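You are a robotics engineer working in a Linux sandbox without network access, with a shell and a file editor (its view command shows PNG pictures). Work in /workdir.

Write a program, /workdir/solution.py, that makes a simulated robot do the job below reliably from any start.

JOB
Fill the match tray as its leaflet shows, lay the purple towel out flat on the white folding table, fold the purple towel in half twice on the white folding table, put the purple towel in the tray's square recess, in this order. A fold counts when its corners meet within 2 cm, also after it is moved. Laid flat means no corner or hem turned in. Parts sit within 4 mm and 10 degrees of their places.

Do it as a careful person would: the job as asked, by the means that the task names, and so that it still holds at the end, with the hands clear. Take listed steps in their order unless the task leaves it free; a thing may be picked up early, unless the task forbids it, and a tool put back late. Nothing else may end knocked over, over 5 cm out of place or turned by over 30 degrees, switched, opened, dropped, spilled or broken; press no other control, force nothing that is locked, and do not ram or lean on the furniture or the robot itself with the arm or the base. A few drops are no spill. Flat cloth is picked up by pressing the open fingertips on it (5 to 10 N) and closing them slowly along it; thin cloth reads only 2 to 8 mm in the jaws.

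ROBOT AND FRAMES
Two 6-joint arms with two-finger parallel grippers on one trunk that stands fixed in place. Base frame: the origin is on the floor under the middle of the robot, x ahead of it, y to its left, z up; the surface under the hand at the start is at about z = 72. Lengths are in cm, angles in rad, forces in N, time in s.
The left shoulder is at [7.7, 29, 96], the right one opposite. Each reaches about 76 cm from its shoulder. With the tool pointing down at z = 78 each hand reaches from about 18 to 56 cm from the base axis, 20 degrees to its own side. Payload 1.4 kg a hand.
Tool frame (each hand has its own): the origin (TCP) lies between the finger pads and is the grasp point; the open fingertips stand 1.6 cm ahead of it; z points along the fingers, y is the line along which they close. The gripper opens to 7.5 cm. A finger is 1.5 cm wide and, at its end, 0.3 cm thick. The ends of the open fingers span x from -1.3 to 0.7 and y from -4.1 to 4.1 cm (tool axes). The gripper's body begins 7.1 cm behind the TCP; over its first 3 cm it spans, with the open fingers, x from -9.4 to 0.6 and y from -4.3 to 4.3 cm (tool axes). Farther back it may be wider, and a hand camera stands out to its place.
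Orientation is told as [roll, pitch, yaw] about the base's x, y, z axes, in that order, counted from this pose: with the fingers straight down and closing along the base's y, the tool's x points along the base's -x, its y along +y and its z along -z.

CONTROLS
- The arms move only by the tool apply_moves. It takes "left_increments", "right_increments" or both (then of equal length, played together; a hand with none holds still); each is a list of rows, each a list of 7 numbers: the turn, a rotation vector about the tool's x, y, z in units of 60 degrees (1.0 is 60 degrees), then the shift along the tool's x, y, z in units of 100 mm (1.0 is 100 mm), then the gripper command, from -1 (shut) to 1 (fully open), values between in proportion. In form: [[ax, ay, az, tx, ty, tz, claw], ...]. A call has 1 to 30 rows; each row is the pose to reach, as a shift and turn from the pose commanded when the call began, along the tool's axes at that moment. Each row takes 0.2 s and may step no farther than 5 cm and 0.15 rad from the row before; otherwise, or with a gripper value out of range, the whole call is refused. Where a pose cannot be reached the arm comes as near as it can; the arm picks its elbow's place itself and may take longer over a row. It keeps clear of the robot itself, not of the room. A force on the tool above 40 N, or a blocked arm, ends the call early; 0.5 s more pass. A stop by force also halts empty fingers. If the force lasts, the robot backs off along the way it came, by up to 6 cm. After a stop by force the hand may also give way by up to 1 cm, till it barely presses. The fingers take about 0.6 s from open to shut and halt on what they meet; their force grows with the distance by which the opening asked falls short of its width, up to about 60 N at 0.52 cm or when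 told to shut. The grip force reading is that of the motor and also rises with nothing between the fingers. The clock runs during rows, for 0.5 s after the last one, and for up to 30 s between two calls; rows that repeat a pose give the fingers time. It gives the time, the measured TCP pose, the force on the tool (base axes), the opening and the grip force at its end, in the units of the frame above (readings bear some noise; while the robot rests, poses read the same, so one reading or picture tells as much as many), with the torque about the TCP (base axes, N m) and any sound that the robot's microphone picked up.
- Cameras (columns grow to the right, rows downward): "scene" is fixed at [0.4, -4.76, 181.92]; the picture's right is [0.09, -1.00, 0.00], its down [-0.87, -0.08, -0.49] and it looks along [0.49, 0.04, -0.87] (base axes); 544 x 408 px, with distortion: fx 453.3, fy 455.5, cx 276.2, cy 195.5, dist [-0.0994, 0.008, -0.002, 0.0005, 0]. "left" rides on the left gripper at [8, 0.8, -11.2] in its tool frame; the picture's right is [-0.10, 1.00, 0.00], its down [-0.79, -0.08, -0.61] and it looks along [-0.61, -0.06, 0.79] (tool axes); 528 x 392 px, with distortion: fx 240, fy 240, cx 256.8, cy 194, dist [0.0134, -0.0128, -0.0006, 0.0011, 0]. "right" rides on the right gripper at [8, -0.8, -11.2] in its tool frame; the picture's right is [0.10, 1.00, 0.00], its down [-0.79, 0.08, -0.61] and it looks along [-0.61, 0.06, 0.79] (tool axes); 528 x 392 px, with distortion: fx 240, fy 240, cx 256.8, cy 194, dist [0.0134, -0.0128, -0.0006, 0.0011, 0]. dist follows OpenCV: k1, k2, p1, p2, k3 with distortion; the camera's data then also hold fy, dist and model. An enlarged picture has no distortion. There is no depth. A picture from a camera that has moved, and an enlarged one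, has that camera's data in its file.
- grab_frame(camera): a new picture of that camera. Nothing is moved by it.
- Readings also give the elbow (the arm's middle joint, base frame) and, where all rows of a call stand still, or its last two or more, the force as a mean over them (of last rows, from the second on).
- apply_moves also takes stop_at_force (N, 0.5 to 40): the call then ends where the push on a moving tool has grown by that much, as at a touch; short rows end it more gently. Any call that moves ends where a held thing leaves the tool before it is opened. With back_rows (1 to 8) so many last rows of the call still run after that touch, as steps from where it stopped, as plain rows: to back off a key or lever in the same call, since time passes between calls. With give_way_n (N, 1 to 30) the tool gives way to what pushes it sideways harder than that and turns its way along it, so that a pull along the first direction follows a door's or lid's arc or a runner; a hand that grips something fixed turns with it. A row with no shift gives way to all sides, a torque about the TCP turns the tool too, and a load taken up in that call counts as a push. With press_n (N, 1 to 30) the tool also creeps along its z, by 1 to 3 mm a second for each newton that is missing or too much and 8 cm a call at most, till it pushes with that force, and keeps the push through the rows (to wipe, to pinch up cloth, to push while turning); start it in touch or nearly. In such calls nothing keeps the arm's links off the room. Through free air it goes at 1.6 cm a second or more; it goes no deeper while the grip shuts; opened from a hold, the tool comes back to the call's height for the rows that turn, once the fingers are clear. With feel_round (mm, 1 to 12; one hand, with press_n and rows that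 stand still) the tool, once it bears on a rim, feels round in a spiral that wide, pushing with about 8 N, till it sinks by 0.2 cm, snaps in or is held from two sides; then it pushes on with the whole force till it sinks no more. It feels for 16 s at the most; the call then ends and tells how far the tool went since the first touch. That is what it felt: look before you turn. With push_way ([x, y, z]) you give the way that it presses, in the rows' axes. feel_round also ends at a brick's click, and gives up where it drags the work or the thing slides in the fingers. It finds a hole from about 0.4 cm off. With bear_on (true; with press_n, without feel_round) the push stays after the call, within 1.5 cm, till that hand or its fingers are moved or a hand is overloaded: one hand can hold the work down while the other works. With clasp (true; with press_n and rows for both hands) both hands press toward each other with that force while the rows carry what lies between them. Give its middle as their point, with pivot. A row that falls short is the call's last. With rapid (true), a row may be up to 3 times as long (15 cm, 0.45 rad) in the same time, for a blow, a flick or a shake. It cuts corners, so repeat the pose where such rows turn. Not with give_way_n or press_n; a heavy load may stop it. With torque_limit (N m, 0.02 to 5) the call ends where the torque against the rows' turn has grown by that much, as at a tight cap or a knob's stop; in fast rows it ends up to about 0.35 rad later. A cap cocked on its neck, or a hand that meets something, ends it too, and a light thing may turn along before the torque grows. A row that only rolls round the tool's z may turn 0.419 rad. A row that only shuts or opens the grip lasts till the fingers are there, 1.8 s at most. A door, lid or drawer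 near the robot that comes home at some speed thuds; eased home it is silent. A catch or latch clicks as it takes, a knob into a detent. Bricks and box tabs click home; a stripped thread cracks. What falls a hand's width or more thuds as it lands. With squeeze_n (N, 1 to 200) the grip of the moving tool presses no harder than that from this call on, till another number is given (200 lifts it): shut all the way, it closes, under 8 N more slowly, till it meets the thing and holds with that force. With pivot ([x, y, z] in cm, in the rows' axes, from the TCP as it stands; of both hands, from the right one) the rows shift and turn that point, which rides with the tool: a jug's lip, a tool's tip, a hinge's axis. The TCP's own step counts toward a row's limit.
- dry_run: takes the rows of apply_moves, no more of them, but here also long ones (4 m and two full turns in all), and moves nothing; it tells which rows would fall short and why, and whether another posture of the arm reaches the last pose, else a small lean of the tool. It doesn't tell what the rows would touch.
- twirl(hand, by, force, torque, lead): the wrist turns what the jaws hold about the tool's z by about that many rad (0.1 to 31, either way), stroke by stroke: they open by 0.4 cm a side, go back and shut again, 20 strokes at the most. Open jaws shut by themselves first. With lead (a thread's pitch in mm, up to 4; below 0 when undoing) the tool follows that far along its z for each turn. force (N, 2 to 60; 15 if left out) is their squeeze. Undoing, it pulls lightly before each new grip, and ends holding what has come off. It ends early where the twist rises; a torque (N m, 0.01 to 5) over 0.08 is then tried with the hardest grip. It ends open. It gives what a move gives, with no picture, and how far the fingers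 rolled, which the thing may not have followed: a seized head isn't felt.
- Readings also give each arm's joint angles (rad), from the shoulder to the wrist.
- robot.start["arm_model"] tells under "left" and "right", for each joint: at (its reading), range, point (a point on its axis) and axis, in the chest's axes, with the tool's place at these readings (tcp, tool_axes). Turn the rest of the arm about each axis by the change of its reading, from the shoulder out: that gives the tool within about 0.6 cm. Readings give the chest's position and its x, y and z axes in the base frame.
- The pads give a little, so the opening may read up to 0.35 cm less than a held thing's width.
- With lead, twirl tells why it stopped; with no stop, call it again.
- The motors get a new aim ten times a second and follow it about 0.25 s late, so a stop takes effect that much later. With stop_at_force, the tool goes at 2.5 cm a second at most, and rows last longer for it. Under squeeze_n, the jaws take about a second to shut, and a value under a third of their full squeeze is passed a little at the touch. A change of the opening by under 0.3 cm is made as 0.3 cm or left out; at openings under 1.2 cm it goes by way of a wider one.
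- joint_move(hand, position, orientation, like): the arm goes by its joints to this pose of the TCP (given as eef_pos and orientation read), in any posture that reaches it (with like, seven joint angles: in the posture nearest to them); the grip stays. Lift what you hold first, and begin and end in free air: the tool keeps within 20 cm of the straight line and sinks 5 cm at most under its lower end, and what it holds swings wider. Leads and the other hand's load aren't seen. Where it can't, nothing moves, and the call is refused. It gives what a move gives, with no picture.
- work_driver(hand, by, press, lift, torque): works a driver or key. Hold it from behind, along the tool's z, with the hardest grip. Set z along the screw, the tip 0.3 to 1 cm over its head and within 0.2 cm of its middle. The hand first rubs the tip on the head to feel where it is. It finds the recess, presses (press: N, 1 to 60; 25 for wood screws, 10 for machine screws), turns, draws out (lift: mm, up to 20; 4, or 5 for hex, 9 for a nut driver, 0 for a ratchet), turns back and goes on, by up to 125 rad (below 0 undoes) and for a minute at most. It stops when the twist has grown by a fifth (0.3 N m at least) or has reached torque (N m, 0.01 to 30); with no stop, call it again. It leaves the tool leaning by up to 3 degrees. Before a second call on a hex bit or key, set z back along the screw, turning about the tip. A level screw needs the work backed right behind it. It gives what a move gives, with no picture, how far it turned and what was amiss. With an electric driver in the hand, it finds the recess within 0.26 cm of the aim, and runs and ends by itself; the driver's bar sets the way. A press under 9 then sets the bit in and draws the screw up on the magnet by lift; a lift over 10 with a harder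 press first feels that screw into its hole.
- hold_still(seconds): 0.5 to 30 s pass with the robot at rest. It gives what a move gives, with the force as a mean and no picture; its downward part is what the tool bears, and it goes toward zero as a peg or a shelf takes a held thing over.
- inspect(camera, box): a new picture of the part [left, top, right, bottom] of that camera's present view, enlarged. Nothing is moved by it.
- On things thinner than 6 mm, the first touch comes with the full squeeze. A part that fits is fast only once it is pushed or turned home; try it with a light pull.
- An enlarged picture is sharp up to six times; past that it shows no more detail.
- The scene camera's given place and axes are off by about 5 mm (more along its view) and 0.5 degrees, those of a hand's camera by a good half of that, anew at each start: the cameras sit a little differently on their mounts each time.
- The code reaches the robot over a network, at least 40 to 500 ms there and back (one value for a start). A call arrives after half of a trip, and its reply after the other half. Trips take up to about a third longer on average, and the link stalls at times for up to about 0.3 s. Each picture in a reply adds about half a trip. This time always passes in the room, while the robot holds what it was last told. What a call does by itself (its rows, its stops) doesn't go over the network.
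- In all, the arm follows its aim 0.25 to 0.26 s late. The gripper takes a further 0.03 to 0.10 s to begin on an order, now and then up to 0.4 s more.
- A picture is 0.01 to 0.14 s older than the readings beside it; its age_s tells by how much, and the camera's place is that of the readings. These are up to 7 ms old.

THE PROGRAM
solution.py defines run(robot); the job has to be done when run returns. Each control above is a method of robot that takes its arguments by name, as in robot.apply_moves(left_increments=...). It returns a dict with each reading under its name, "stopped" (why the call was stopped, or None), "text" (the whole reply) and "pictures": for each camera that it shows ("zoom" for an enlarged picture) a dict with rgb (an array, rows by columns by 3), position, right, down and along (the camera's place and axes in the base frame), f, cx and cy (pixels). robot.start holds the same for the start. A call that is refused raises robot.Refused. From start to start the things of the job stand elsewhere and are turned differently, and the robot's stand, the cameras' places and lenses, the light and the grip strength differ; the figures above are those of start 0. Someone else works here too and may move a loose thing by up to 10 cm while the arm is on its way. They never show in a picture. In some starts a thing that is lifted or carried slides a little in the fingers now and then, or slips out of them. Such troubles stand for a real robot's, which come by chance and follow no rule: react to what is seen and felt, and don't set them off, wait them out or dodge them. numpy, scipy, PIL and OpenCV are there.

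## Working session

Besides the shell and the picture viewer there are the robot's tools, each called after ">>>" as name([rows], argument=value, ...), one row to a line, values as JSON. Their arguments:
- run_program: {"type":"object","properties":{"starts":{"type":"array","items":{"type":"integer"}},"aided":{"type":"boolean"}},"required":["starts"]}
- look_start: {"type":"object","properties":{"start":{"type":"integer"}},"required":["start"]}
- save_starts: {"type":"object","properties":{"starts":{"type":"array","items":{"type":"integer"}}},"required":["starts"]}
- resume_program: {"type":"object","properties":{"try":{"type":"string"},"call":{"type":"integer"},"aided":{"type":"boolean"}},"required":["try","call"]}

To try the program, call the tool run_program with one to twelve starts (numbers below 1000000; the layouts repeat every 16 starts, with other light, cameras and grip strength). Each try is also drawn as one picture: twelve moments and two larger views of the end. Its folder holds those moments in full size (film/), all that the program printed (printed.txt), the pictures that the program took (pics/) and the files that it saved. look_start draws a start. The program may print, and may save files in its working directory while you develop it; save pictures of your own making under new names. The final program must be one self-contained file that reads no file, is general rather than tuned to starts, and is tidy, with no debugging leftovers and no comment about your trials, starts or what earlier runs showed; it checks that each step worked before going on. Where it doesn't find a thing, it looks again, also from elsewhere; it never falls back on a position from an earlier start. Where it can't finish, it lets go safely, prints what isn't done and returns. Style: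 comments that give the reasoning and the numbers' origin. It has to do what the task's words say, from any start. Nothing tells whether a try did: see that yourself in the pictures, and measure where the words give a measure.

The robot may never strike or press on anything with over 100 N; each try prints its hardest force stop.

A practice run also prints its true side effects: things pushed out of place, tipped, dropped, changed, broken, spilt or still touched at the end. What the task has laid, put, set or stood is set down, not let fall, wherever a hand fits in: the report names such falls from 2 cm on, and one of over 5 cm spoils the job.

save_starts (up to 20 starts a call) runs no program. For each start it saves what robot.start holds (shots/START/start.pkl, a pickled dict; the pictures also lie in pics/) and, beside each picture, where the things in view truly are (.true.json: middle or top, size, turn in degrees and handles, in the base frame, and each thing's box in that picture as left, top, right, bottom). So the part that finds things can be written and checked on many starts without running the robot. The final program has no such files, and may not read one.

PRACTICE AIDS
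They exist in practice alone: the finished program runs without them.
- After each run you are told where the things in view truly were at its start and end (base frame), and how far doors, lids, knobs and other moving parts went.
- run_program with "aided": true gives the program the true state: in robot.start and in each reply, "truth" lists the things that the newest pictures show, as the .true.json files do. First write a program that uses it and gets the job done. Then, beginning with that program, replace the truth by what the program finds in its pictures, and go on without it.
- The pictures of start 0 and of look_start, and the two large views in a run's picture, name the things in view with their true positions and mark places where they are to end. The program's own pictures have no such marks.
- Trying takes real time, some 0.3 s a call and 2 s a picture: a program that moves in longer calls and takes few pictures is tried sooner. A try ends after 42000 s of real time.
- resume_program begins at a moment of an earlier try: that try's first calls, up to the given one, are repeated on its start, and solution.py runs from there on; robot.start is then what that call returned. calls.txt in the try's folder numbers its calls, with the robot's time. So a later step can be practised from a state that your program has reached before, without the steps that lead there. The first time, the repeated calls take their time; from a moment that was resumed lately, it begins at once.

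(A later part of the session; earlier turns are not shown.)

>>> run_program(starts=[0,1,3,4,6,8,10,11,12,13,14,15], aided=true)

```text
start 0: the program ran to its end; ended at 583 s after 283 calls; force stops 0; side effects: none; picture: runs/013_start0/film.png
truly, at the start (base frame, cm): red match ball middle [26.0, -6.0, 75.8], turned -90.0 degrees; yellow match ball middle [34.0, -6.0, 75.8], turned -90.0 degrees; white match ball middle [45.7, -13.1, 75.1], turned 39.0 degrees; blue match chalk middle [39.4, 4.0, 73.3], turned 36.0 degrees; green match chalk middle [32.9, 8.9, 73.3], turned 24.0 degrees; sand shot timer middle [45.0, 11.8, 74.5], turned -7.0 degrees; capped tip pick middle [35.3, -14.7, 74.1], turned 19.0 degrees; round tip shaper middle [51.2, 8.2, 73.5], turned -161.0 degrees; purple towel middle [57.7, -1.8, 74.1], its own corners [[52.9, -2.4, 72.4], [56.5, -10.9, 72.5], [62.8, -9.4, 72.3], [62.6, 9.3, 72.8]], 36% lying open; white folding table top [54.0, 30.0, 72.0], turned -90.0 degrees; tray's square recess top [33.0, -29.9, 72.4], turned -90.0 degrees; wooden match tray middle [39.5, -29.9, 72.9], turned -90.0 degrees; black ball rest middle [34.0, -6.0, 72.6], turned -90.0 degrees; match tray leaflet middle [78.1, -19.8, 85.3], turned -91.0 degrees
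truly, at the end (base frame, cm): red match ball middle [46.3, -29.9, 75.9], turned 149.0 degrees; yellow match ball middle [46.3, -36.9, 75.9], turned 165.0 degrees; white match ball middle [46.3, -22.9, 75.9], turned 26.0 degrees; blue match chalk middle [53.2, -21.3, 73.7], turned 1.0 degrees; green match chalk middle [53.4, -25.9, 73.7], turned -90.0 degrees; sand shot timer middle [53.3, -30.1, 74.9], turned -6.0 degrees; capped tip pick middle [53.2, -34.0, 74.5], turned -70.0 degrees; round tip shaper middle [53.3, -38.1, 73.9], turned -132.0 degrees; purple towel middle [57.7, -1.8, 74.1], its own corners [[52.9, -2.4, 72.4], [56.5, -10.9, 72.5], [62.8, -9.4, 72.3], [62.6, 9.3, 72.8]], 36% lying open; white folding table top [54.0, 30.0, 72.0], turned -90.0 degrees; tray's square recess top [33.0, -29.9, 72.4], turned -90.0 degrees; green t-shirt middle [36.9, 62.0, 75.5], its own corners (two of the hem, then the upper outer ends) [[28.8, 62.5, 72.2], [36.4, 64.3, 72.1], [38.5, 52.2, 72.1], [30.8, 69.3, 72.3]], the middle of its top edge [46.1, 56.7, 72.2], 17% lying open; wooden match tray middle [39.5, -29.9, 72.9], turned -90.0 degrees
ok

start 1: the program ran to its end; ended at 326 s after 187 calls; force stops 0; side effects: none; picture: runs/013_start1/film.png
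truly, at the start (base frame, cm): red match ball middle [29.0, -11.8, 75.8], turned -89.0 degrees; yellow match ball middle [37.0, -11.7, 75.8], turned -89.0 degrees; white match ball middle [42.1, 8.8, 75.1], turned -98.0 degrees; blue match chalk middle [28.1, 1.2, 73.3], turned -21.0 degrees; green match chalk middle [31.2, -20.7, 73.3], turned -73.0 degrees; sand shot timer middle [22.7, -18.2, 74.5], turned 144.0 degrees; capped tip pick middle [49.0, -20.1, 74.1], turned -7.0 degrees; round tip shaper middle [39.4, -1.2, 73.5], turned -28.0 degrees; purple towel middle [57.8, -1.1, 73.9], its own corners [[51.2, -2.5, 72.5], [53.2, -11.8, 72.3], [59.5, -9.4, 73.4], [64.9, 8.4, 72.6]], 35% lying open; white folding table top [54.0, 25.0, 72.0], turned -90.0 degrees; tray's square recess top [33.0, -34.9, 72.4], turned -90.0 degrees; black ball rest middle [37.0, -11.7, 72.6], turned -89.0 degrees; wooden match tray middle [39.5, -34.9, 72.9], turned -90.0 degrees; match tray leaflet middle [78.4, -25.8, 85.3], turned -91.0 degrees
truly, at the end (base frame, cm): red match ball middle [46.3, -34.9, 75.9], turned -179.0 degrees; yellow match ball middle [46.3, -41.9, 75.9], turned -180.0 degrees; white match ball middle [46.3, -27.9, 75.9], turned -143.0 degrees; blue match chalk middle [53.2, -26.3, 73.7], turned -90.0 degrees; green match chalk middle [53.2, -30.8, 73.7], turned -90.0 degrees; sand shot timer middle [53.4, -35.2, 74.9], turned 9.0 degrees; capped tip pick middle [53.2, -39.0, 74.5], turned -114.0 degrees; round tip shaper middle [53.2, -43.3, 73.9], turned 167.0 degrees; purple towel middle [57.8, -1.1, 73.9], its own corners [[51.2, -2.5, 72.5], [53.2, -11.8, 72.3], [59.5, -9.4, 73.4], [64.9, 8.4, 72.6]], 35% lying open; white folding table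 top [54.0, 25.0, 72.0], turned -90.0 degrees; tray's square recess top [33.0, -34.9, 72.4], turned -90.0 degrees; green t-shirt middle [36.9, 57.0, 75.5], its own corners (two of the hem, then the upper outer ends) [[28.8, 57.5, 72.2], [36.4, 59.3, 72.1], [38.5, 47.2, 72.1], [30.8, 64.3, 72.3]], the middle of its top edge [46.1, 51.7, 72.2], 17% lying open; wooden match tray middle [39.5, -34.9, 72.9], turned -90.0 degrees
ok

start 3: the program ran to its end; ended at 337 s after 214 calls; force stops 0; side effects: none; picture: runs/013_start3/film.png
truly, at the start (base frame, cm): red match ball middle [21.0, 4.0, 75.8], turned -90.0 degrees; yellow match ball middle [29.0, 4.0, 75.8], turned -90.0 degrees; white match ball middle [26.0, 20.7, 75.1], turned 10.0 degrees; blue match chalk middle [17.5, -4.0, 73.3], turned -117.0 degrees; green match chalk middle [56.3, -2.7, 73.3], turned -47.0 degrees; sand shot timer middle [56.0, 22.7, 74.5], turned -58.0 degrees; capped tip pick middle [22.6, -2.6, 74.1], turned 118.0 degrees; round tip shaper middle [36.6, 11.9, 73.5], turned 70.0 degrees; purple towel middle [54.8, 10.0, 73.9], its own corners [[48.2, 9.1, 72.3], [53.5, 2.0, 72.4], [57.9, 1.8, 72.6], [60.2, 23.8, 72.8]], 39% lying open; white folding table top [49.0, 40.0, 72.0], turned -90.0 degrees; tray's square recess top [28.0, -19.9, 72.4], turned -90.0 degrees; black ball rest middle [29.0, 4.0, 72.6], turned -90.0 degrees; wooden match tray middle [34.5, -19.9, 72.9], turned -90.0 degrees; match tray leaflet middle [74.0, -10.8, 85.3], turned -92.0 degrees
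truly, at the end (base frame, cm): red match ball middle [41.3, -19.9, 75.9], turned -17.0 degrees; yellow match ball middle [41.3, -26.9, 75.9], turned 149.0 degrees; white match ball middle [41.3, -12.9, 75.9], turned -36.0 degrees; blue match chalk middle [48.4, -11.5, 73.7], turned 180.0 degrees; green match chalk middle [48.3, -15.8, 73.7], turned 0.0 degrees; sand shot timer middle [48.2, -20.0, 74.9], turned -43.0 degrees; capped tip pick middle [48.2, -24.1, 74.5], turned -32.0 degrees; round tip shaper middle [48.3, -28.3, 73.9], turned -50.0 degrees; purple towel middle [54.8, 10.0, 73.9], its own corners [[48.2, 9.1, 72.3], [53.5, 2.0, 72.3], [57.9, 1.8, 72.6], [60.2, 23.8, 72.8]], 39% lying open; white folding table top [49.0, 40.0, 72.0], turned -90.0 degrees; tray's square recess top [28.0, -19.9, 72.4], turned -90.0 degrees; green t-shirt middle [31.9, 72.0, 75.5], its own corners (two of the hem, then the upper outer ends) [[23.8, 72.5, 72.2], [31.4, 74.3, 72.1], [33.5, 62.2, 72.1], [25.8, 79.3, 72.3]], the middle of its top edge [41.1, 66.7, 72.2], 17% lying open
ok

start 4: the program ran to its end; ended at 307 s after 177 calls; force stops 0; side effects: none; picture: runs/013_start4/film.png
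truly, at the start (base frame, cm): red match ball middle [26.0, -6.0, 75.8], turned -90.0 degrees; yellow match ball middle [34.0, -6.0, 75.8], turned -90.0 degrees; white match ball middle [44.7, -11.8, 75.1], turned -9.0 degrees; blue match chalk middle [25.7, 9.4, 73.3], turned -170.0 degrees; green match chalk middle [26.9, 4.0, 73.3], turned 47.0 degrees; sand shot timer middle [36.0, 4.0, 74.5], turned 8.0 degrees; capped tip pick middle [25.6, -13.5, 74.1], turned -20.0 degrees; round tip shaper middle [34.4, -12.9, 73.5], turned -36.0 degrees; purple towel middle [58.7, -4.6, 73.8], its own corners [[51.8, -5.5, 72.4], [57.3, -12.7, 72.4], [62.6, -12.3, 72.3], [63.9, 9.1, 72.7]], 41% lying open; white folding table top [54.0, 30.0, 72.0], turned -90.0 degrees; tray's square recess top [33.0, -29.9, 72.4], turned -90.0 degrees; black ball rest middle [34.0, -6.0, 72.6], turned -90.0 degrees; wooden match tray middle [39.5, -29.9, 72.9], turned -90.0 degrees
truly, at the end (base frame, cm): red match ball middle [46.3, -29.9, 75.9], turned -165.0 degrees; yellow match ball middle [46.3, -36.9, 75.9], turned 165.0 degrees; white match ball middle [46.3, -22.9, 75.9], turned -24.0 degrees; blue match chalk middle [53.2, -21.3, 73.7], turned 90.0 degrees; green match chalk middle [53.2, -25.9, 73.7], turned 90.0 degrees; sand shot timer middle [53.4, -30.2, 74.9], turned -83.0 degrees; capped tip pick middle [53.2, -34.1, 74.5], turned -141.0 degrees; round tip shaper middle [53.2, -38.3, 73.9], turned -140.0 degrees; purple towel middle [58.7, -4.6, 73.8], its own corners [[51.8, -5.5, 72.4], [57.3, -12.7, 72.4], [62.6, -12.3, 72.3], [63.9, 9.1, 72.7]], 41% lying open; white folding table top [54.0, 30.0, 72.0], turned -90.0 degrees; tray's square recess top [33.0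, -29.9, 72.4], turned -90.0 degrees; green t-shirt middle [36.9, 62.0, 75.5], its own corners (two of the hem, then the upper outer ends) [[28.8, 62.5, 72.2], [36.4, 64.3, 72.1], [38.5, 52.2, 72.1], [30.8, 69.3, 72.3]], the middle of its top edge [46.1, 56.7, 72.2], 17% lying open; wooden match tray middle [39.5, -29.9, 72.9], turned -90.0 degrees
ok

start 6: the program ran to its end; ended at 293 s after 181 calls; force stops 0; side effects: none; picture: runs/013_start6/film.png
truly, at the start (base frame, cm): red match ball middle [27.9, 10.9, 75.1], turned -159.0 degrees; yellow match ball middle [34.0, -6.0, 75.8], turned -90.0 degrees; white match ball middle [42.0, -6.0, 75.8], turned -90.0 degrees; blue match chalk middle [25.2, -12.6, 73.3], turned 175.0 degrees; green match chalk middle [47.4, -14.2, 73.3], turned 49.0 degrees; sand shot timer middle [37.2, 1.3, 74.5], turned -72.0 degrees; capped tip pick middle [42.0, -13.1, 74.1], turned -145.0 degrees; round tip shaper middle [35.7, 10.6, 73.5], turned -54.0 degrees; purple towel middle [59.9, -3.0, 73.9], its own corners [[53.3, -4.0, 72.3], [58.6, -11.1, 72.3], [62.7, -11.3, 72.7], [65.3, 10.8, 72.8]], 39% lying open; white folding table top [54.0, 30.0, 72.0], turned -90.0 degrees; tray's square recess top [33.0, -29.9, 72.4], turned -90.0 degrees; black ball rest middle [34.0, -6.0, 72.6], turned -90.0 degrees; wooden match tray middle [39.5, -29.9, 72.9], turned -90.0 degrees
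truly, at the end (base frame, cm): red match ball middle [46.3, -29.9, 75.9], turned 80.0 degrees; yellow match ball middle [46.3, -36.9, 75.9], turned 164.0 degrees; white match ball middle [46.3, -22.9, 75.9], turned -105.0 degrees; blue match chalk middle [53.2, -21.3, 73.7], turned 90.0 degrees; green match chalk middle [53.2, -25.9, 73.7], turned 90.0 degrees; sand shot timer middle [53.3, -30.2, 74.9], turned -72.0 degrees; capped tip pick middle [53.3, -34.1, 74.5], turned 112.0 degrees; round tip shaper middle [53.3, -38.3, 73.9], turned -175.0 degrees; purple towel middle [59.9, -3.0, 73.9], its own corners [[53.3, -4.0, 72.3], [58.6, -11.1, 72.3], [62.7, -11.3, 72.7], [65.3, 10.8, 72.8]], 39% lying open; white folding table top [54.0, 30.0, 72.0], turned -90.0 degrees; tray's square recess top [33.0, -29.9, 72.4], turned -90.0 degrees; green t-shirt middle [36.9, 62.0, 75.5], its own corners (two of the hem, then the upper outer ends) [[28.8, 62.5, 72.2], [36.4, 64.3, 72.1], [38.5, 52.2, 72.1], [30.8, 69.3, 72.3]], the middle of its top edge [46.1, 56.7, 72.2], 17% lying open; wooden match tray middle [39.5, -29.9, 72.9], turned -90.0 degrees
ok

start 8: the program ran to its end; ended at 667 s after 304 calls; force stops 0; side effects: none; picture: runs/013_start8/film.png
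truly, at the start (base frame, cm): red match ball middle [21.0, -11.0, 75.8], turned -90.0 degrees; yellow match ball middle [35.6, -18.1, 75.1], turned 35.0 degrees; white match ball middle [46.0, 11.0, 75.1], turned 67.0 degrees; blue match chalk middle [52.7, -17.9, 73.3], turned -174.0 degrees; green match chalk middle [25.4, 9.2, 73.3], turned 116.0 degrees; sand shot timer middle [45.8, -19.7, 74.5], turned -12.0 degrees; capped tip pick middle [25.2, -18.6, 74.1], turned -94.0 degrees; round tip shaper middle [36.6, 6.8, 73.5], turned -158.0 degrees; purple towel middle [52.7, -6.8, 74.1], its own corners [[47.9, -7.4, 72.4], [51.5, -15.9, 72.5], [57.8, -14.4, 72.3], [57.6, 4.3, 72.8]], 36% lying open; white folding table top [49.0, 25.0, 72.0], turned -90.0 degrees; tray's square recess top [28.0, -34.9, 72.4], turned -90.0 degrees; black ball rest middle [29.0, -11.0, 72.6], turned -90.0 degrees; wooden match tray middle [34.5, -34.9, 72.9], turned -90.0 degrees
truly, at the end (base frame, cm): red match ball middle [41.3, -34.9, 75.9], turned -164.0 degrees; yellow match ball middle [41.3, -41.9, 75.9], turned -40.0 degrees; white match ball middle [41.3, -27.9, 75.9], turned 23.0 degrees; blue match chalk middle [48.2, -26.3, 73.7], turned -180.0 degrees; green match chalk middle [51.1, -30.0, 75.1], turned 90.0 degrees; sand shot timer middle [45.8, -19.7, 74.5], turned -12.0 degrees; capped tip pick middle [25.2, -18.6, 74.1], turned -94.0 degrees; round tip shaper middle [36.6, 6.8, 73.5], turned -158.0 degrees; purple towel middle [52.7, -6.8, 74.1], its own corners [[47.9, -7.4, 72.4], [51.5, -15.9, 72.5], [57.8, -14.4, 72.3], [57.6, 4.3, 72.8]], 36% lying open; white folding table top [49.0, 25.0, 72.0], turned -90.0 degrees; tray's square recess top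 [28.0, -34.9, 72.4], turned -90.0 degrees; green t-shirt middle [31.9, 57.0, 75.2], its own corners (two of the hem, then the upper outer ends) [[23.8, 57.5, 72.2], [31.4, 59.3, 72.1], [33.5, 47.2, 72.1], [25.8, 64.3, 72.3]], the middle of its top edge [41.1, 51.7, 72.2], 17% lying open; black ball rest middle [29.0, -10.9, 72.6], turned -90.0 degrees; folded green t-shirt middle [32.3, 86.5, 75.1], turned -89.0 degrees; folded green t-shirt middle [33.2, 85.8, 73.0], turned -91.0 degrees
error

start 10: the program ran to its end; ended at 320 s after 182 calls; force stops 0; side effects: none; picture: runs/013_start10/film.png
truly, at the start (base frame, cm): red match ball middle [24.1, -6.3, 75.8], turned -92.0 degrees; yellow match ball middle [41.2, 13.2, 75.1], turned -19.0 degrees; white match ball middle [37.2, 3.1, 75.1], turned -73.0 degrees; blue match chalk middle [23.8, -16.4, 73.3], turned -79.0 degrees; green match chalk middle [33.2, -16.3, 73.3], turned -79.0 degrees; sand shot timer middle [49.9, -14.5, 74.5], turned -73.0 degrees; capped tip pick middle [28.6, -14.6, 74.1], turned 87.0 degrees; round tip shaper middle [48.2, -7.0, 73.5], turned -84.0 degrees; purple towel middle [58.7, 3.3, 73.8], its own corners [[52.2, 2.7, 72.4], [57.7, -4.5, 72.4], [62.7, -4.2, 72.3], [64.5, 16.2, 72.7]], 39% lying open; white folding table top [54.0, 30.0, 72.0], turned -90.0 degrees; tray's square recess top [33.0, -29.9, 72.4], turned -90.0 degrees; black ball rest middle [32.1, -6.6, 72.6], turned -92.0 degrees; wooden match tray middle [39.5, -29.9, 72.9], turned -90.0 degrees; match tray leaflet middle [77.7, -20.5, 85.3], turned -89.0 degrees
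truly, at the end (base frame, cm): red match ball middle [46.3, -29.9, 75.9], turned 131.0 degrees; yellow match ball middle [46.3, -36.9, 75.9], turned -125.0 degrees; white match ball middle [46.3, -22.9, 75.9], turned -103.0 degrees; blue match chalk middle [53.2, -21.3, 73.7], turned -180.0 degrees; green match chalk middle [53.2, -25.9, 73.7], turned 90.0 degrees; sand shot timer middle [53.4, -30.1, 74.9], turned -44.0 degrees; capped tip pick middle [53.4, -34.0, 74.5], turned 135.0 degrees; round tip shaper middle [53.2, -38.2, 73.9], turned -24.0 degrees; purple towel middle [58.7, 3.3, 73.8], its own corners [[52.2, 2.7, 72.4], [57.7, -4.5, 72.4], [62.7, -4.2, 72.3], [64.5, 16.2, 72.7]], 39% lying open; white folding table top [54.0, 30.0, 72.0], turned -90.0 degrees; tray's square recess top [33.0, -29.9, 72.4], turned -90.0 degrees; green t-shirt middle [36.9, 62.0, 75.5], its own corners (two of the hem, then the upper outer ends) [[28.8, 62.5, 72.2], [36.4, 64.3, 72.1], [38.5, 52.2, 72.1], [30.8, 69.3, 72.3]], the middle of its top edge [46.1, 56.7, 72.2], 17% lying open; wooden match tray middle [39.5, -29.9, 72.9], turned -90.0 degrees
ok

start 11: the program ran to its end; ended at 282 s after 174 calls; force stops 0; side effects: none; picture: runs/013_start11/film.png
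truly, at the start (base frame, cm): red match ball middle [20.1, 3.1, 75.8], turned -91.0 degrees; yellow match ball middle [28.1, 3.0, 75.8], turned -91.0 degrees; white match ball middle [36.1, 2.8, 75.8], turned -91.0 degrees; blue match chalk middle [41.7, 13.4, 73.3], turned -37.0 degrees; green match chalk middle [21.9, -3.7, 73.3], turned -94.0 degrees; sand shot timer middle [31.4, -3.3, 74.5], turned -92.0 degrees; capped tip pick middle [50.8, -6.1, 74.1], turned -13.0 degrees; round tip shaper middle [43.6, 0.2, 73.5], turned -72.0 degrees; purple towel middle [54.0, 11.7, 73.9], its own corners [[48.3, 11.2, 72.4], [53.5, 3.4, 72.4], [59.7, 4.6, 72.3], [58.1, 24.6, 72.8]], 41% lying open; white folding table top [49.0, 40.0, 72.0], turned -90.0 degrees; tray's square recess top [28.0, -19.9, 72.4], turned -90.0 degrees; black ball rest middle [28.1, 3.0, 72.6], turned -91.0 degrees; wooden match tray middle [34.5, -19.9, 72.9], turned -90.0 degrees
truly, at the end (base frame, cm): red match ball middle [41.3, -19.9, 75.9], turned 0.0 degrees; yellow match ball middle [41.3, -26.9, 75.9], turned -136.0 degrees; white match ball middle [41.3, -12.9, 75.9], turned -106.0 degrees; blue match chalk middle [48.3, -11.3, 73.7], turned 0.0 degrees; green match chalk middle [48.2, -15.9, 73.7], turned -90.0 degrees; sand shot timer middle [48.2, -20.0, 74.9], turned -75.0 degrees; capped tip pick middle [48.2, -24.0, 74.5], turned 47.0 degrees; round tip shaper middle [48.4, -28.3, 73.9], turned -163.0 degrees; purple towel middle [54.0, 11.7, 73.9], its own corners [[48.3, 11.2, 72.4], [53.5, 3.4, 72.4], [59.7, 4.6, 72.3], [58.1, 24.6, 72.8]], 41% lying open; white folding table top [49.0, 40.0, 72.0], turned -90.0 degrees; tray's square recess top [28.0, -19.9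, 72.4], turned -90.0 degrees; green t-shirt middle [31.9, 72.0, 75.5], its own corners (two of the hem, then the upper outer ends) [[23.8, 72.5, 72.2], [31.4, 74.3, 72.1], [33.5, 62.2, 72.1], [25.8, 79.3, 72.3]], the middle of its top edge [41.1, 66.7, 72.2], 17% lying open
ok

start 12: the program ran to its end; ended at 369 s after 233 calls; force stops 0; side effects: none; picture: runs/013_start12/film.png
truly, at the start (base frame, cm): red match ball middle [19.7, -15.6, 75.8], turned -89.0 degrees; yellow match ball middle [36.2, -4.8, 75.1], turned -25.0 degrees; white match ball middle [44.0, -18.5, 75.1], turned -142.0 degrees; blue match chalk middle [45.8, -25.3, 73.3], turned 113.0 degrees; green match chalk middle [26.3, -23.4, 73.3], turned -165.0 degrees; sand shot timer middle [31.3, -22.9, 74.5], turned 16.0 degrees; capped tip pick middle [24.4, 0.0, 74.1], turned -43.0 degrees; round tip shaper middle [54.4, -26.1, 73.5], turned -79.0 degrees; purple towel middle [53.2, -11.8, 74.0], its own corners [[47.9, -12.4, 72.4], [52.5, -21.3, 72.5], [57.7, -19.5, 72.3], [57.6, -0.7, 72.8]], 36% lying open; white folding table top [49.0, 20.0, 72.0], turned -90.0 degrees; tray's square recess top [28.0, -39.9, 72.4], turned -90.0 degrees; wooden match tray middle [34.5, -39.9, 72.9], turned -90.0 degrees; black ball rest middle [27.7, -15.5, 72.6], turned -89.0 degrees; match tray leaflet middle [74.1, -30.6, 85.3], turned -89.0 degrees
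truly, at the end (base frame, cm): red match ball middle [41.3, -39.9, 75.9], turned -178.0 degrees; yellow match ball middle [41.3, -46.9, 75.9], turned -131.0 degrees; white match ball middle [41.3, -32.9, 75.9], turned -111.0 degrees; blue match chalk middle [48.3, -31.4, 73.7], turned 90.0 degrees; green match chalk middle [48.3, -35.9, 73.7], turned -180.0 degrees; sand shot timer middle [48.2, -40.1, 74.9], turned -44.0 degrees; capped tip pick middle [48.3, -44.1, 74.5], turned -177.0 degrees; round tip shaper middle [48.3, -48.2, 73.9], turned -119.0 degrees; purple towel middle [53.2, -11.8, 74.0], its own corners [[47.9, -12.4, 72.4], [52.5, -21.3, 72.5], [57.7, -19.5, 72.3], [57.6, -0.7, 72.8]], 36% lying open; white folding table top [49.0, 20.0, 72.0], turned -90.0 degrees; tray's square recess top [28.0, -39.9, 72.4], turned -90.0 degrees; green t-shirt middle [31.9, 52.0, 75.5], its own corners (two of the hem, then the upper outer ends) [[23.8, 52.5, 72.2], [31.4, 54.3, 72.1], [33.5, 42.2, 72.1], [25.8, 59.3, 72.3]], the middle of its top edge [41.1, 46.7, 72.2], 17% lying open; wooden match tray middle [34.5, -39.9, 72.9], turned -90.0 degrees; folded green t-shirt middle [32.3, 81.5, 75.1], turned -89.0 degrees; folded green t-shirt middle [33.2, 80.8, 73.0], turned -91.0 degrees
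ok

start 13: the program ran to its end; ended at 276 s after 190 calls; force stops 0; side effects: none; picture: runs/013_start13/film.png
truly, at the start (base frame, cm): red match ball middle [35.2, 13.6, 75.1], turned 89.0 degrees; yellow match ball middle [34.0, -6.0, 75.8], turned -90.0 degrees; white match ball middle [42.0, -6.0, 75.8], turned -90.0 degrees; blue match chalk middle [24.1, -16.3, 73.3], turned -98.0 degrees; green match chalk middle [28.8, -14.9, 73.3], turned -20.0 degrees; sand shot timer middle [47.2, 2.6, 74.5], turned -118.0 degrees; capped tip pick middle [37.6, -14.4, 74.1], turned -85.0 degrees; round tip shaper middle [49.8, -9.6, 73.5], turned -164.0 degrees; purple towel middle [58.6, -3.7, 74.0], its own corners [[52.6, -4.9, 72.4], [57.6, -12.9, 72.3], [60.5, -12.0, 72.7], [64.7, 9.1, 72.5]], 39% lying open; white folding table top [54.0, 30.0, 72.0], turned -90.0 degrees; tray's square recess top [33.0, -29.9, 72.4], turned -90.0 degrees; black ball rest middle [34.0, -6.0, 72.6], turned -90.0 degrees; wooden match tray middle [39.5, -29.9, 72.9], turned -90.0 degrees
truly, at the end (base frame, cm): red match ball middle [46.3, -29.9, 75.9], turned -33.0 degrees; yellow match ball middle [46.3, -36.9, 75.9], turned 165.0 degrees; white match ball middle [46.3, -22.9, 75.9], turned -105.0 degrees; blue match chalk middle [53.2, -21.3, 73.7], turned -180.0 degrees; green match chalk middle [53.2, -25.9, 73.7], turned 0.0 degrees; sand shot timer middle [53.3, -30.1, 74.9], turned 136.0 degrees; capped tip pick middle [53.3, -33.9, 74.5], turned 171.0 degrees; round tip shaper middle [53.3, -38.3, 73.9], turned -103.0 degrees; purple towel middle [58.6, -3.7, 74.0], its own corners [[52.6, -4.9, 72.4], [57.6, -12.9, 72.3],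 [60.5, -12.0, 72.7], [64.7, 9.1, 72.5]], 39% lying open; white folding table top [54.0, 30.0, 72.0], turned -90.0 degrees; tray's square recess top [33.0, -29.9, 72.4], turned -90.0 degrees; green t-shirt middle [36.9, 62.0, 75.5], its own corners (two of the hem, then the upper outer ends) [[28.8, 62.5, 72.2], [36.4, 64.3, 72.1], [38.5, 52.2, 72.1], [30.8, 69.3, 72.3]], the middle of its top edge [46.1, 56.7, 72.2], 17% lying open; wooden match tray middle [39.5, -29.9, 72.9], turned -90.0 degrees
ok

start 14: the program ran to its end; ended at 332 s after 217 calls; force stops 0; side effects: none; picture: runs/013_start14/film.png
truly, at the start (base frame, cm): red match ball middle [25.8, -6.2, 75.8], turned -91.0 degrees; yellow match ball middle [31.8, 10.3, 75.1], turned 172.0 degrees; white match ball middle [41.8, -6.6, 75.8], turned -91.0 degrees; blue match chalk middle [36.6, 1.8, 73.3], turned 53.0 degrees; green match chalk middle [28.7, -13.5, 73.3], turned -35.0 degrees; sand shot timer middle [51.8, -15.1, 74.5], turned 147.0 degrees; capped tip pick middle [41.8, 6.4, 74.1], turned -138.0 degrees; round tip shaper middle [22.9, -15.4, 73.5], turned -80.0 degrees; purple towel middle [59.9, -3.4, 73.9], its own corners [[53.7, -4.0, 72.3], [58.5, -11.6, 72.3], [62.0, -11.4, 72.9], [65.7, 10.0, 72.8]], 39% lying open; white folding table top [54.0, 30.0, 72.0], turned -90.0 degrees; tray's square recess top [33.0, -29.9, 72.4], turned -90.0 degrees; black ball rest middle [33.8, -6.4, 72.6], turned -91.0 degrees; wooden match tray middle [39.5, -29.9, 72.9], turned -90.0 degrees
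truly, at the end (base frame, cm): red match ball middle [46.3, -29.9, 75.9], turned 149.0 degrees; yellow match ball middle [46.3, -36.9, 75.9], turned 50.0 degrees; white match ball middle [46.3, -22.9, 75.9], turned -107.0 degrees; blue match chalk middle [53.2, -21.3, 73.7], turned 0.0 degrees; green match chalk middle [53.2, -25.9, 73.7], turned -1.0 degrees; sand shot timer middle [53.2, -30.2, 74.9], turned 179.0 degrees; capped tip pick middle [53.2, -34.1, 74.5], turned -140.0 degrees; round tip shaper middle [53.2, -38.3, 73.9], turned 114.0 degrees; purple towel middle [59.9, -3.4, 73.9], its own corners [[53.7, -4.0, 72.3], [58.5, -11.6, 72.3], [62.0, -11.4, 72.9], [65.7, 10.0, 72.8]], 39% lying open; white folding table top [54.0, 30.0, 72.0], turned -90.0 degrees; tray's square recess top [33.0, -29.9, 72.4], turned -90.0 degrees; green t-shirt middle [36.9, 62.0, 75.5], its own corners (two of the hem, then the upper outer ends) [[28.8, 62.5, 72.2], [36.4, 64.3, 72.1], [38.5, 52.2, 72.1], [30.8, 69.3, 72.3]], the middle of its top edge [46.1, 56.7, 72.2], 17% lying open; wooden match tray middle [39.5, -29.9, 72.9], turned -90.0 degrees
ok

start 15: the program ran to its end; ended at 436 s after 255 calls; force stops 0; side effects: none; picture: runs/013_start15/film.png
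truly, at the start (base frame, cm): red match ball middle [28.2, -12.6, 75.8], turned -92.0 degrees; yellow match ball middle [36.1, -12.9, 75.8], turned -92.0 degrees; white match ball middle [44.1, -13.1, 75.8], turned -92.0 degrees; blue match chalk middle [35.9, -20.1, 73.3], turned 113.0 degrees; green match chalk middle [51.2, 3.0, 73.3], turned -68.0 degrees; sand shot timer middle [59.7, -17.0, 74.5], turned -166.0 degrees; capped tip pick middle [38.8, 10.9, 74.1], turned 68.0 degrees; round tip shaper middle [37.3, -1.6, 73.5], turned -13.0 degrees; purple towel middle [57.7, -6.8, 74.1], its own corners [[52.9, -7.4, 72.4], [56.5, -15.9, 72.5], [62.8, -14.4, 72.3], [62.6, 4.3, 72.8]], 36% lying open; white folding table top [54.0, 25.0, 72.0], turned -90.0 degrees; tray's square recess top [33.0, -34.9, 72.4], turned -90.0 degrees; black ball rest middle [36.1, -12.9, 72.6], turned -92.0 degrees; wooden match tray middle [39.5, -34.9, 72.9], turned -90.0 degrees
truly, at the end (base frame, cm): red match ball middle [46.3, -34.9, 75.9], turned 163.0 degrees; yellow match ball middle [46.3, -41.9, 75.9], turned 178.0 degrees; white match ball middle [46.3, -27.9, 75.9], turned -122.0 degrees; blue match chalk middle [53.2, -26.3, 73.7], turned 90.0 degrees; green match chalk middle [53.2, -30.7, 73.7], turned 0.0 degrees; sand shot timer middle [53.3, -35.0, 74.9], turned 151.0 degrees; capped tip pick middle [53.2, -39.0, 74.5], turned -48.0 degrees; round tip shaper middle [53.2, -43.3, 73.9], turned -179.0 degrees; purple towel middle [57.7, -6.8, 74.1], its own corners [[52.9, -7.4, 72.4], [56.5, -15.9, 72.5], [62.8, -14.4, 72.3], [62.6, 4.3, 72.8]], 36% lying open; white folding table top [54.0, 25.0, 72.0], turned -90.0 degrees; tray's square recess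 top [33.0, -34.9, 72.4], turned -90.0 degrees; green t-shirt middle [36.9, 57.0, 75.5], its own corners (two of the hem, then the upper outer ends) [[28.8, 57.5, 72.2], [36.4, 59.3, 72.1], [38.5, 47.2, 72.1], [30.8, 64.3, 72.3]], the middle of its top edge [46.1, 51.7, 72.2], 17% lying open; wooden match tray middle [39.5, -34.9, 72.9], turned -90.0 degrees
ok
```

```bash
cd /workdir; for s in 0 1 3 4 6 8 10 11 12 13 14 15; do echo "$s: seat True $(grep -c 'seat_in_pocket True' runs/013_start$s/dev.txt) False $(grep -c 'seat_in_pocket False' runs/013_start$s/dev.txt) check False $(grep -c 'check_seated False' runs/013_start$s/dev.txt) take None $(grep -c 'take_part None' runs/013_start$s/dev.txt) stop $(grep -c 'STOP' runs/013_start$s/dev.txt)  $(tail -1 runs/013_start$s/dev.txt | cut -c1-22)"; done; grep -n -A60 'plan green' runs/013_start8/dev.txt | grep -v pfit | cut -c1-210 | head -90
```

```text
0: seat True 5 False 0 check False 0 take None 2 stop 0  [ 573.9 2691 p82] chec
1: seat True 5 False 0 check False 0 take None 0 stop 0  [ 321.1 1855 p52] chec
3: seat True 5 False 0 check False 0 take None 0 stop 0  [ 333.1 1942 p54] chec
4: seat True 5 False 0 check False 0 take None 0 stop 0  [ 301.9 1833 p50] chec
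6: seat True 5 False 0 check False 0 take None 0 stop 0  [ 288.6 1753 p50] chec
8: seat True 2 False 0 check False 2 take None 5 stop 0  
10: seat True 5 False 0 check False 0 take None 0 stop 0  [ 310.9 1854 p50] chec
11: seat True 5 False 0 check False 0 take None 0 stop 0  [ 277.0 1671 p51] chec
12: seat True 5 False 4 check False 0 take None 0 stop 0  [ 364.9 2271 p61] chec
13: seat True 5 False 0 check False 0 take None 0 stop 0  [ 268.3 1694 p52] chec
14: seat True 5 False 2 check False 0 take None 1 stop 0  [ 328.1 1979 p59] chec
15: seat True 5 False 7 check False 0 take None 0 stop 0  [ 431.0 2543 p65] chec
57:[ 167.5  999 p30] plan green chalk cost 2.237 right take yaw/tilt 117.768 22.0 seat put 89.776 22.0
60-[ 175.7 1044 p32] close_look True [24.56  9.94 73.36] vs truth [-0.84  0.74  0.06]
61-[ 181.7 1069 p32] take_part [ 0.25 -0.    1.87] gap 2.32
62-[ 186.4 1103 p33] fit q 0.929 dc [ 0.14  0.12 -0.01] dR [ 0.11 -0.23 -0.06]
63-[ 188.8 1119 p34] fit q 0.667 dc [ 0.28 -0.32  0.52] dR [-0.27  0.04 -0.04]
64-[ 188.8 1119 p34] sight_seat foot off [-0.18 -0.38  1.6 ] true [-0.03 -0.83  2.39] lean [9.91 9.67]
65-[ 192.3 1140 p34]       push [-0.89  0.22 -0.46] F [ 1.06 -0.49  0.1 ]
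66-[ 193.9 1150 p34]       push [ 0.63  0.3  -0.41] F [-0.07 -0.64 -0.4 ]
67-[ 196.8 1171 p34]       push [ 2.08 -0.37 -0.54] F [-0.71 -0.29  4.6 ]
68-[ 198.8 1187 p34]       push [ 2.25 -0.62 -0.69] F [ 1.06 -1.06  3.8 ]
69-[ 203.2 1220 p34]       push [ 2.75 -0.93 -0.83] F [ 1.35 -0.77  5.1 ]
70-[ 204.4 1229 p34]       push [ 2.78 -1.13 -0.8 ] F [-1.56  1.97  0.6 ]
71-[ 204.4 1229 p34] seat_in_pocket True foot z -0.802 F [-2.5  0.3  0.6]
72-[ 207.0 1246 p35] fit q 0.667 dc [0.09 0.1  0.49] dR [-1.1  -0.07  0.21]
73-[ 207.0 1246 p35] check_seated False true off [2.8  0.8  1.35] 0
74-[ 213.2 1276 p36] fit q 0.955 dc [-0.35 -0.19  0.13] dR [-0.14 -0.43 -0.28]
75-[ 213.2 1276 p36] check_seated False true off [2.8  0.8  1.35] 0
76-[ 220.1 1313 p38] search [('green chalk', np.float64(0.69), 1.7)]
77:[ 220.1 1313 p38] plan green chalk cost 1.273 right take yaw/tilt 1.609 8.0 seat put -90.168 8.0
80-[ 228.6 1354 p40] close_look False None vs truth None
81-[ 228.6 1354 p40] take_part None gap 4.01
82-[ 236.8 1393 p42] search [('green chalk', np.float64(0.67), 115.6)]
83:[ 236.8 1394 p42] plan green chalk cost 7.112 left take yaw/tilt 83.405 34.0 [34.   26.   73.35] put -26.565 34.0
86-[ 245.5 1436 p44] close_look False None vs truth None
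87-[ 245.5 1436 p44] take_part None gap 4.0
88-[ 368.8 1924 p58] search [('green chalk', np.float64(0.56), 86.0)]
89:[ 368.8 1925 p58] plan green chalk cost 2.097 left take yaw/tilt 20.226 8.0 [28.    8.   73.35] put -120.069 8.0
92-[ 382.2 2031 p60] close_look False None vs truth None
93-[ 382.2 2031 p60] take_part None gap 4.0
94-[ 505.3 2547 p74] search [('green chalk', 0.0, None)]
95-[ 517.0 2573 p76] search [('green chalk', np.float64(0.72), 1.7)]
96:[ 517.0 2573 p76] plan green chalk cost 1.164 right take yaw/tilt 0.12 8.0 seat put -90.168 8.0
99-[ 525.6 2591 p78] close_look False None vs truth None
100-[ 525.6 2591 p78] take_part None gap 4.0
101-[ 533.9 2607 p80] search [('green chalk', np.float64(0.74), 115.7)]
102:[ 533.9 2607 p80] plan green chalk cost 4.886 left take yaw/tilt 87.444 34.0 [34.   17.   73.35] put -30.784 34.0
105-[ 542.6 2625 p82] close_look False None vs truth None
106-[ 542.6 2625 p82] take_part None gap 4.0
107-[ 666.9 2922 p96] search [('green chalk', np.float64(0.57), 127.2)]
108-[ 666.9 2922 p96] plan fmt error TypeError("'NoneType' object is not subscriptable")
109-[ 666.9 2922 p96] Traceback (most recent call last):
110-  File "solution.py", line 1664, in run
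111-    fill_tray(table)
112-    ~~~~~~~~~^^^^^^^
113-  File "solution.py", line 1571, in fill_tray
114-    raise Trouble(f'the {part.name} is not in its place')
115-<run_path>.Trouble: the green chalk is not in its place
116-
```

```bash
cd /workdir; for s in 12 14 15; do echo == $s; grep -E 'plan |push|sight_seat|seat_in|take_part|close_look' runs/013_start$s/dev.txt | sed -n '10,200p' | cut -c9-175 | cut -d']' -f2- ; done | head -190
```

```text
== 12
 plan blue chalk cost 0.294 right take yaw/tilt 22.002 8.0 seat put -0.116 8.0
 close_look True [ 45.79 -25.23  73.35] vs truth [-0.01  0.07  0.05]
 take_part [0.14 0.   1.98] gap 2.31
 sight_seat foot off [-0.3  -0.64  1.6 ] true [-0.23 -0.63  1.59] lean [9.72 9.78]
       push [-0.69  0.05 -0.01] F [ 1.06 -0.35  3.8 ]
       push [ 0.3   0.02 -0.04] F [-2.9   0.21 -0.8 ]
       push [ 0.26  0.12 -0.11] F [-1.41 -0.99  1.4 ]
       push [ 0.23  0.03 -1.07] F [ 2.27 -2.12 -1.1 ]
       push [ 0.02 -0.03 -1.53] F [1.41 0.43 7.4 ]
       push [ 0.1  -0.09 -1.5 ] F [ 1.84 -0.99  6.2 ]
 seat_in_pocket True foot z -1.502 F [2.  0.6 6.2]
 plan green chalk cost 1.385 right take yaw/tilt -75.889 8.0 seat put -90.184 8.0
 close_look True [ 26.28 -23.22  73.35] vs truth [-0.02  0.18  0.05]
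 take_part [ 0.13 -0.    2.04] gap 2.31
 sight_seat foot off [-0.54  0.49  1.56] true [-0.53  0.32  1.49] lean [ 9.88 -9.46]
       push [-0.52 -0.03  0.16] F [-1.2   0.21  1.2 ]
       push [0.28 0.1  0.1 ] F [-1.28  1.13 -0.4 ]
       push [ 0.22  0.1  -0.07] F [-3.95 -1.57 -1.  ]
       push [ 0.11  0.18 -1.12] F [1.62 2.06 0.2 ]
       push [ 0.04  0.32 -1.37] F [1.27 0.85 6.  ]
       push [ 0.11  0.35 -1.38] F [0.99 0.14 5.8 ]
 seat_in_pocket True foot z -1.381 F [ 0.8 -0.6  5.8]
 plan timer cost 0.282 right take yaw/tilt 15.0 8.0 seat put -45.147 8.0
 close_look True [ 31.35 -22.75  74.49] vs truth [ 0.05  0.15 -0.01]
 take_part [0.09 0.   2.09] gap 2.31
 sight_seat foot off [-0.35  0.34  1.69] true [-0.32  0.31  1.67] lean [ 9.69 -9.48]
       push [-0.58 -0.15 -0.03] F [-2.26  0.56  3.5 ]
       push [ 0.21 -0.09 -0.45] F [-3.96  0.84 -0.5 ]
       push [ 0.14  0.01 -0.66] F [-1.27 -0.71  0.2 ]
       push [ 0.03  0.14 -1.34] F [1.62 0.78 3.1 ]
       push [-0.05  0.19 -1.39] F [ 0.85 -0.14  4.5 ]
 seat_in_pocket True foot z -1.391 F [ 0.5 -0.7  4.5]
 plan pick cost 0.505 right take yaw/tilt 75.0 8.0 seat put -60.113 8.0
 close_look True [24.26  0.65 74.1 ] vs truth [-0.14  0.65 -0.  ]
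 take_part [ 0.05 -0.    1.71] gap 1.52
 sight_seat foot off [-0.31  0.43  1.66] true [-0.35  0.44  1.96] lean [  6.87 -11.88]
       push [-0.7  -0.22 -0.22] F [0.11 1.2  1.4 ]
       push [ 0.37 -0.11 -0.24] F [-2.96 -0.14  1.2 ]
       push [ 1.94  0.35 -0.15] F [3.19 0.93 1.4 ]
       push [ 2.05  0.39 -0.33] F [0.23 0.79 4.1 ]
       push [ 1.88  0.41 -0.42] F [-0.85 -0.67  7.  ]
 seat_in_pocket False foot z -0.415 F [-1.   0.4  7. ]
 sight_seat foot off [-0.09  1.08  1.63] true [-0.15  1.13  1.96] lean [  6.7  -11.87]
       push [-1.16  0.14 -0.15] F [0.32 0.16 3.9 ]
       push [ 0.86  0.32 -0.08] F [-1.19 -0.47  0.3 ]
       push [ 2.39  0.62 -0.02] F [2.82 0.69 1.5 ]
       push [ 2.53  0.59 -0.17] F [ 0.95 -0.55  4.7 ]
       push [ 2.38  0.6  -0.3 ] F [-0.86 -1.7   5.4 ]
 seat_in_pocket False foot z -0.304 F [-1.9 -0.1  5.4]
 sight_seat foot off [-0.22  0.05  1.74] true [-0.25  0.13  1.96] lean [  6.77 -11.67]
       push [-0.1  -0.46 -0.01] F [-1.39 -0.82  0.4 ]
       push [ 1.79 -0.34 -0.03] F [0.03 0.45 0.1 ]
       push [3.71 0.09 0.28] F [-2.09 -2.03 -0.7 ]
       push [ 4.06  0.15 -0.17] F [2.36 1.3  2.6 ]
       push [ 4.03  0.76 -0.29] F [0.4  0.69 5.7 ]
 seat_in_pocket False foot z -0.292 F [0.8 0.  5.7]
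 sight_seat foot off [-0.13  0.54  1.71] true [-0.15  0.53  1.96] lean [  6.91 -11.72]
       push [-0.78 -0.22 -0.17] F [-2.14 -1.31  1.1 ]
       push [ 0.3  -0.07 -0.25] F [-5.45 -0.45 -0.1 ]
       push [1.78 0.26 0.06] F [-2.3  -1.79 -0.2 ]
       push [ 2.24  0.3  -0.2 ] F [2.93 1.89 2.5 ]
       push [ 2.18  0.63 -0.33] F [-0.54 -0.73  7.7 ]
 seat_in_pocket False foot z -0.328 F [-0.9  0.1  7.7]
 plan pick cost 0.503 right take yaw/tilt 74.934 8.0 seat put -59.798 8.0
 close_look True [24.07  0.7  74.09] vs truth [-0.23  0.6  -0.01]
 take_part [-0.02 -0.    1.68] gap 1.52
 sight_seat foot off [-0.41  0.58  1.66] true [-0.36  0.54  1.96] lean [  6.98 -11.94]
       push [-0.83 -0.2  -0.24] F [ 0.07 -0.27  0.5 ]
       push [ 0.19 -0.06 -0.39] F [-1.08  1.32 -0.5 ]
       push [ 0.08 -0.01 -0.77] F [-2.37 -0.7  -1.1 ]
       push [ 0.22  0.12 -1.68] F [1.55 2.46 0.6 ]
       push [ 0.1   0.15 -1.76] F [-1.11 -1.32  0.6 ]
 seat_in_pocket True foot z -1.763 F [-1.7  0.3  0.6]
 plan shaper cost 0.569 right take yaw/tilt -30.0 8.0 seat put -75.077 8.0
 close_look True [ 54.46 -25.93  73.49] vs truth [ 0.06  0.17 -0.01]
 take_part [-0.07  0.    1.67] gap 2.71
 sight_seat foot off [-0.44  0.84  1.45] true [-0.2   0.45  1.15] lean [  3.92 -13.44]
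       push [-0.52 -0.01 -0.04] F [-0.21  0.37  2.8 ]
       push [-0.21 -0.13 -0.24] F [-4.7  -2.47 -0.7 ]
       push [-0.35 -0.15 -0.45] F [-2.87 -2.24 -0.9 ]
       push [-0.43 -0.   -1.09] F [1.14 3.11 1.3 ]
       push [-0.49 -0.02 -1.25] F [1.46 0.44 6.2 ]
       push [-0.44 -0.01 -1.2 ] F [1.26 0.08 4.4 ]
 seat_in_pocket True foot z -1.201 F [ 0.4 -1.2  4.4]
== 14
 plan yellow ball cost 0.376 right take yaw/tilt 60.0 8.0 seat put -61.092 8.0
 close_look True [31.91 11.57 75.15] vs truth [0.11 1.27 0.05]
 take_part [-0.27  0.    0.72] gap 6.09
 plan blue chalk cost 0.303 right take yaw/tilt 51.425 8.0 seat put -1.211 8.0
 close_look True [36.74  2.83 73.36] vs truth [0.14 1.03 0.06]
 take_part [0.18 0.   2.01] gap 2.35
 sight_seat foot off [ 0.52 -0.84  1.29] true [ 0.52 -0.73  1.59] lean [-9.51  9.69]
       push [-0.54  0.14 -0.39] F [-0.56 -0.29  2.4 ]
       push [ 0.19  0.02 -0.83] F [-3.33  0.42  4.  ]
       push [ 0.1   0.11 -1.27] F [-2.88 -0.84  1.8 ]
       push [ 0.26  0.16 -1.71] F [0.26 0.85 4.  ]
       push [ 0.05  0.22 -1.63] F [-0.01  0.42  1.9 ]
 seat_in_pocket True foot z -1.631 F [-0.3 -0.3  1.9]
 plan green chalk cost 0.576 right take yaw/tilt 53.967 8.0 seat put 88.866 8.0
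 close_look True [ 28.61 -12.65  73.35] vs truth [-0.09  0.85  0.05]
 take_part [ 0.04 -0.    2.  ] gap 2.35
 sight_seat foot off [0.34 0.57 1.53] true [0.33 0.72 1.49] lean [-9.82 -9.47]
       push [-0.46 -0.06 -0.07] F [-0.27 -0.43  2.7 ]
       push [-0.24  0.07 -0.17] F [-0.98 -0.44  7.4 ]
       push [-0.08  0.3  -0.06] F [-0.75 -1.36  3.3 ]
       push [-0.01  0.1  -0.19] F [ 1.39 -2.17  6.4 ]
       push [-0.26  0.03 -0.19] F [ 1.   -0.55  5.5 ]
 seat_in_pocket False foot z -0.192 F [-1.1 -0.3  5.5]
 sight_seat foot off [0.96 0.56 1.46] true [0.93 0.72 1.49] lean [-9.92 -9.49]
       push [-1.24  0.18 -0.01] F [ 0.8  -1.19  4.8 ]
       push [-0.97  0.39 -0.08] F [-1.96 -0.89  8.3 ]
       push [-0.73  0.6   0.05] F [-1.9  -0.67  3.6 ]
       push [-0.65  0.41 -0.21] F [ 1.36 -0.89  5.2 ]
       push [-0.87  0.28 -0.23] F [ 2.84 -0.79  4.2 ]
 seat_in_pocket False foot z -0.232 F [-2.6 -1.4  4.2]
 sight_seat foot off [0.05 0.14 1.48] true [0.03 0.23 1.49] lean [-9.9 -9.7]
       push [-0.22 -0.27 -0.16] F [ 0.85 -0.27  3.6 ]
       push [ 0.11  0.01 -0.24] F [-1.56  0.39  8.5 ]
       push [ 0.31  0.06 -0.65] F [-1.76 -0.39 -1.1 ]
       push [ 0.45 -0.17 -1.55] F [ 0.59 -1.4   1.9 ]
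       push [ 0.18 -0.15 -1.55] F [0.21 0.07 1.2 ]
 seat_in_pocket True foot z -1.551 F [-0.1 -0.2  1.2]
 plan timer cost 0.348 right take yaw/tilt 15.0 8.0 seat put 43.928 8.0
 close_look True [ 51.86 -14.53  74.49] vs truth [ 0.06  0.57 -0.01]
 take_part [ 0.15 -0.    2.17] gap 2.24
 sight_seat foot off [0.28 0.33 1.49] true [0.42 0.42 1.27] lean [-9.67 -9.69]
       push [-0.66 -0.1   0.07] F [ 1.64 -0.61  6.4 ]
       push [-0.26  0.1  -0.02] F [-0.46 -1.64  5.7 ]
       push [ 0.44  0.05 -0.07] F [ 0.03 -1.56  1.2 ]
       push [ 0.42 -0.28 -1.31] F [ 1.66 -1.6   2.4 ]
       push [ 0.16 -0.17 -1.25] F [-2.07  1.02  4.4 ]
 seat_in_pocket True foot z -1.254 F [2.2 0.7 4.4]
 plan pick cost 1.096 right take yaw/tilt -60.0 8.0 seat put -60.899 8.0
 close_look True [42.12  7.2  74.1 ] vs truth [ 0.32  0.8  -0.  ]
 take_part [0.02 0.   1.67] gap 1.5
 sight_seat foot off [-0.02  0.82  1.29] true [0.07 0.63 1.86] lean [  6.38 -11.75]
       push [-0.68 -0.14 -0.5 ] F [1.68 2.61 4.9 ]
       push [ 0.22  0.08 -0.72] F [-1.    3.76  1.3 ]
       push [ 0.02  0.14 -1.17] F [ 0.25  1.69 -1.6 ]
       push [ 0.02  0.04 -1.94] F [-0.79 -0.59  1.7 ]
       push [-0.06  0.1  -1.92] F [-1.3  -0.08  1.5 ]
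 seat_in_pocket True foot z -1.92 F [-0.7  1.1  1.5]
 plan shaper cost 0.688 right take yaw/tilt 90.0 8.0 seat put -75.955 8.0
 close_look True [ 22.74 -14.44  73.49] vs truth [-0.16  0.96 -0.01]
 take_part [ 0.05 -0.    1.55] gap 2.69
 sight_seat foot off [-0.11  0.7   1.53] true [-0.1   0.55  1.44] lean [  3.74 -13.27]
       push [-0.55  0.05 -0.26] F [-2.13 -4.    2.3 ]
       push [ 0.05  0.05 -0.77] F [-3.23  1.12  0.1 ]
       push [ 0.02  0.12 -0.77] F [-0.51  2.09  2.8 ]
       push [-0.06  0.15 -1.19] F [0.78 2.69 1.4 ]
       push [-0.19  0.04 -1.38] F [ 1.43 -0.87  8.  ]
       push [-0.11  0.1  -1.31] F [0.53 0.9  5.3 ]
 seat_in_pocket True foot z -1.307 F [ 1.  -0.3  5.3]
== 15
 plan blue chalk cost 0.237 right take yaw/tilt 23.078 8.0 seat put -0.316 8.0
 close_look True [ 36.01 -19.66  73.35] vs truth [0.11 0.44 0.05]
 take_part [0.2  0.   1.84] gap 2.31
 sight_seat foot off [ 0.1  -0.77  1.38] true [ 0.22 -0.73  1.29] lean [-9.54  9.58]
       push [-0.66  0.1   0.12] F [0.07 0.64 3.5 ]
       push [-0.3  -0.02  0.06] F [-2.04 -1.35  5.9 ]
       push [ 0.06 -0.18  0.  ] F [0.78 0.36 4.3 ]
       push [ 0.2  -0.01  0.01] F [1.4  2.13 4.9 ]
       push [-0.03  0.15 -0.02] F [2.67 2.84 7.1 ]
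 seat_in_pocket False foot z -0.02 F [-3.9 -0.1  7.1]
 sight_seat foot off [-0.02 -1.09  0.92] true [ 0.11 -1.02  0.79] lean [-8.9   9.55]
       push [-0.96  0.18  0.16] F [1.4  2.13 2.5 ]
       push [-0.39 -0.01  0.05] F [-2.55 -0.01  5.7 ]
       push [ 0.03 -0.2   0.  ] F [-0.43  0.99  6.7 ]
       push [ 0.03 -0.18  0.01] F [1.19 1.92 4.8 ]
       push [-0.3  -0.4   0.02] F [-0.42 -1.42  6.6 ]
 seat_in_pocket False foot z 0.017 F [1.3 0.7 6.6]
 sight_seat foot off [-0.08 -0.08  1.34] true [ 0.01 -0.03  1.19] lean [-9.08  9.56]
       push [-0.02 -0.24  0.45] F [-0.35  0.21  5.  ]
       push [ 0.22 -0.3   0.38] F [-1.35  1.34  7.3 ]
       push [ 1.5  -0.86  0.19] F [ 1.49 -0.06  6.7 ]
       push [ 1.81 -0.89  0.03] F [0.42 0.71 3.4 ]
       push [ 1.64 -0.94  0.03] F [0.85 0.43 5.5 ]
 seat_in_pocket False foot z 0.028 F [-0.9  0.3  5.5]
 sight_seat foot off [-0.15 -0.65  0.99] true [ 0.02 -0.62  0.89] lean [-9.23  9.53]
       push [-0.4   0.06  0.05] F [1.05 1.63 4.  ]
       push [ 0.14 -0.07  0.02] F [-3.39 -0.58  5.8 ]
       push [ 0.3   0.12 -0.3 ] F [-3.1  -1.57  2.4 ]
       push [ 0.46  0.28 -1.35] F [0.69 2.27 1.  ]
       push [ 0.18  0.23 -1.28] F [-2.19  0.2   1.2 ]
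 seat_in_pocket True foot z -1.279 F [ 1.4 -1.7  1.2]
 plan green chalk cost 2.383 right take yaw/tilt 20.453 22.0 seat put 89.878 22.0
 close_look True [51.77  3.67 73.36] vs truth [0.57 0.67 0.06]
 take_part [ 0.22 -0.    1.87] gap 2.35
 sight_seat foot off [ 0.02 -0.64  1.17] true [ 0.01 -0.73  1.59] lean [-9.09  9.61]
```

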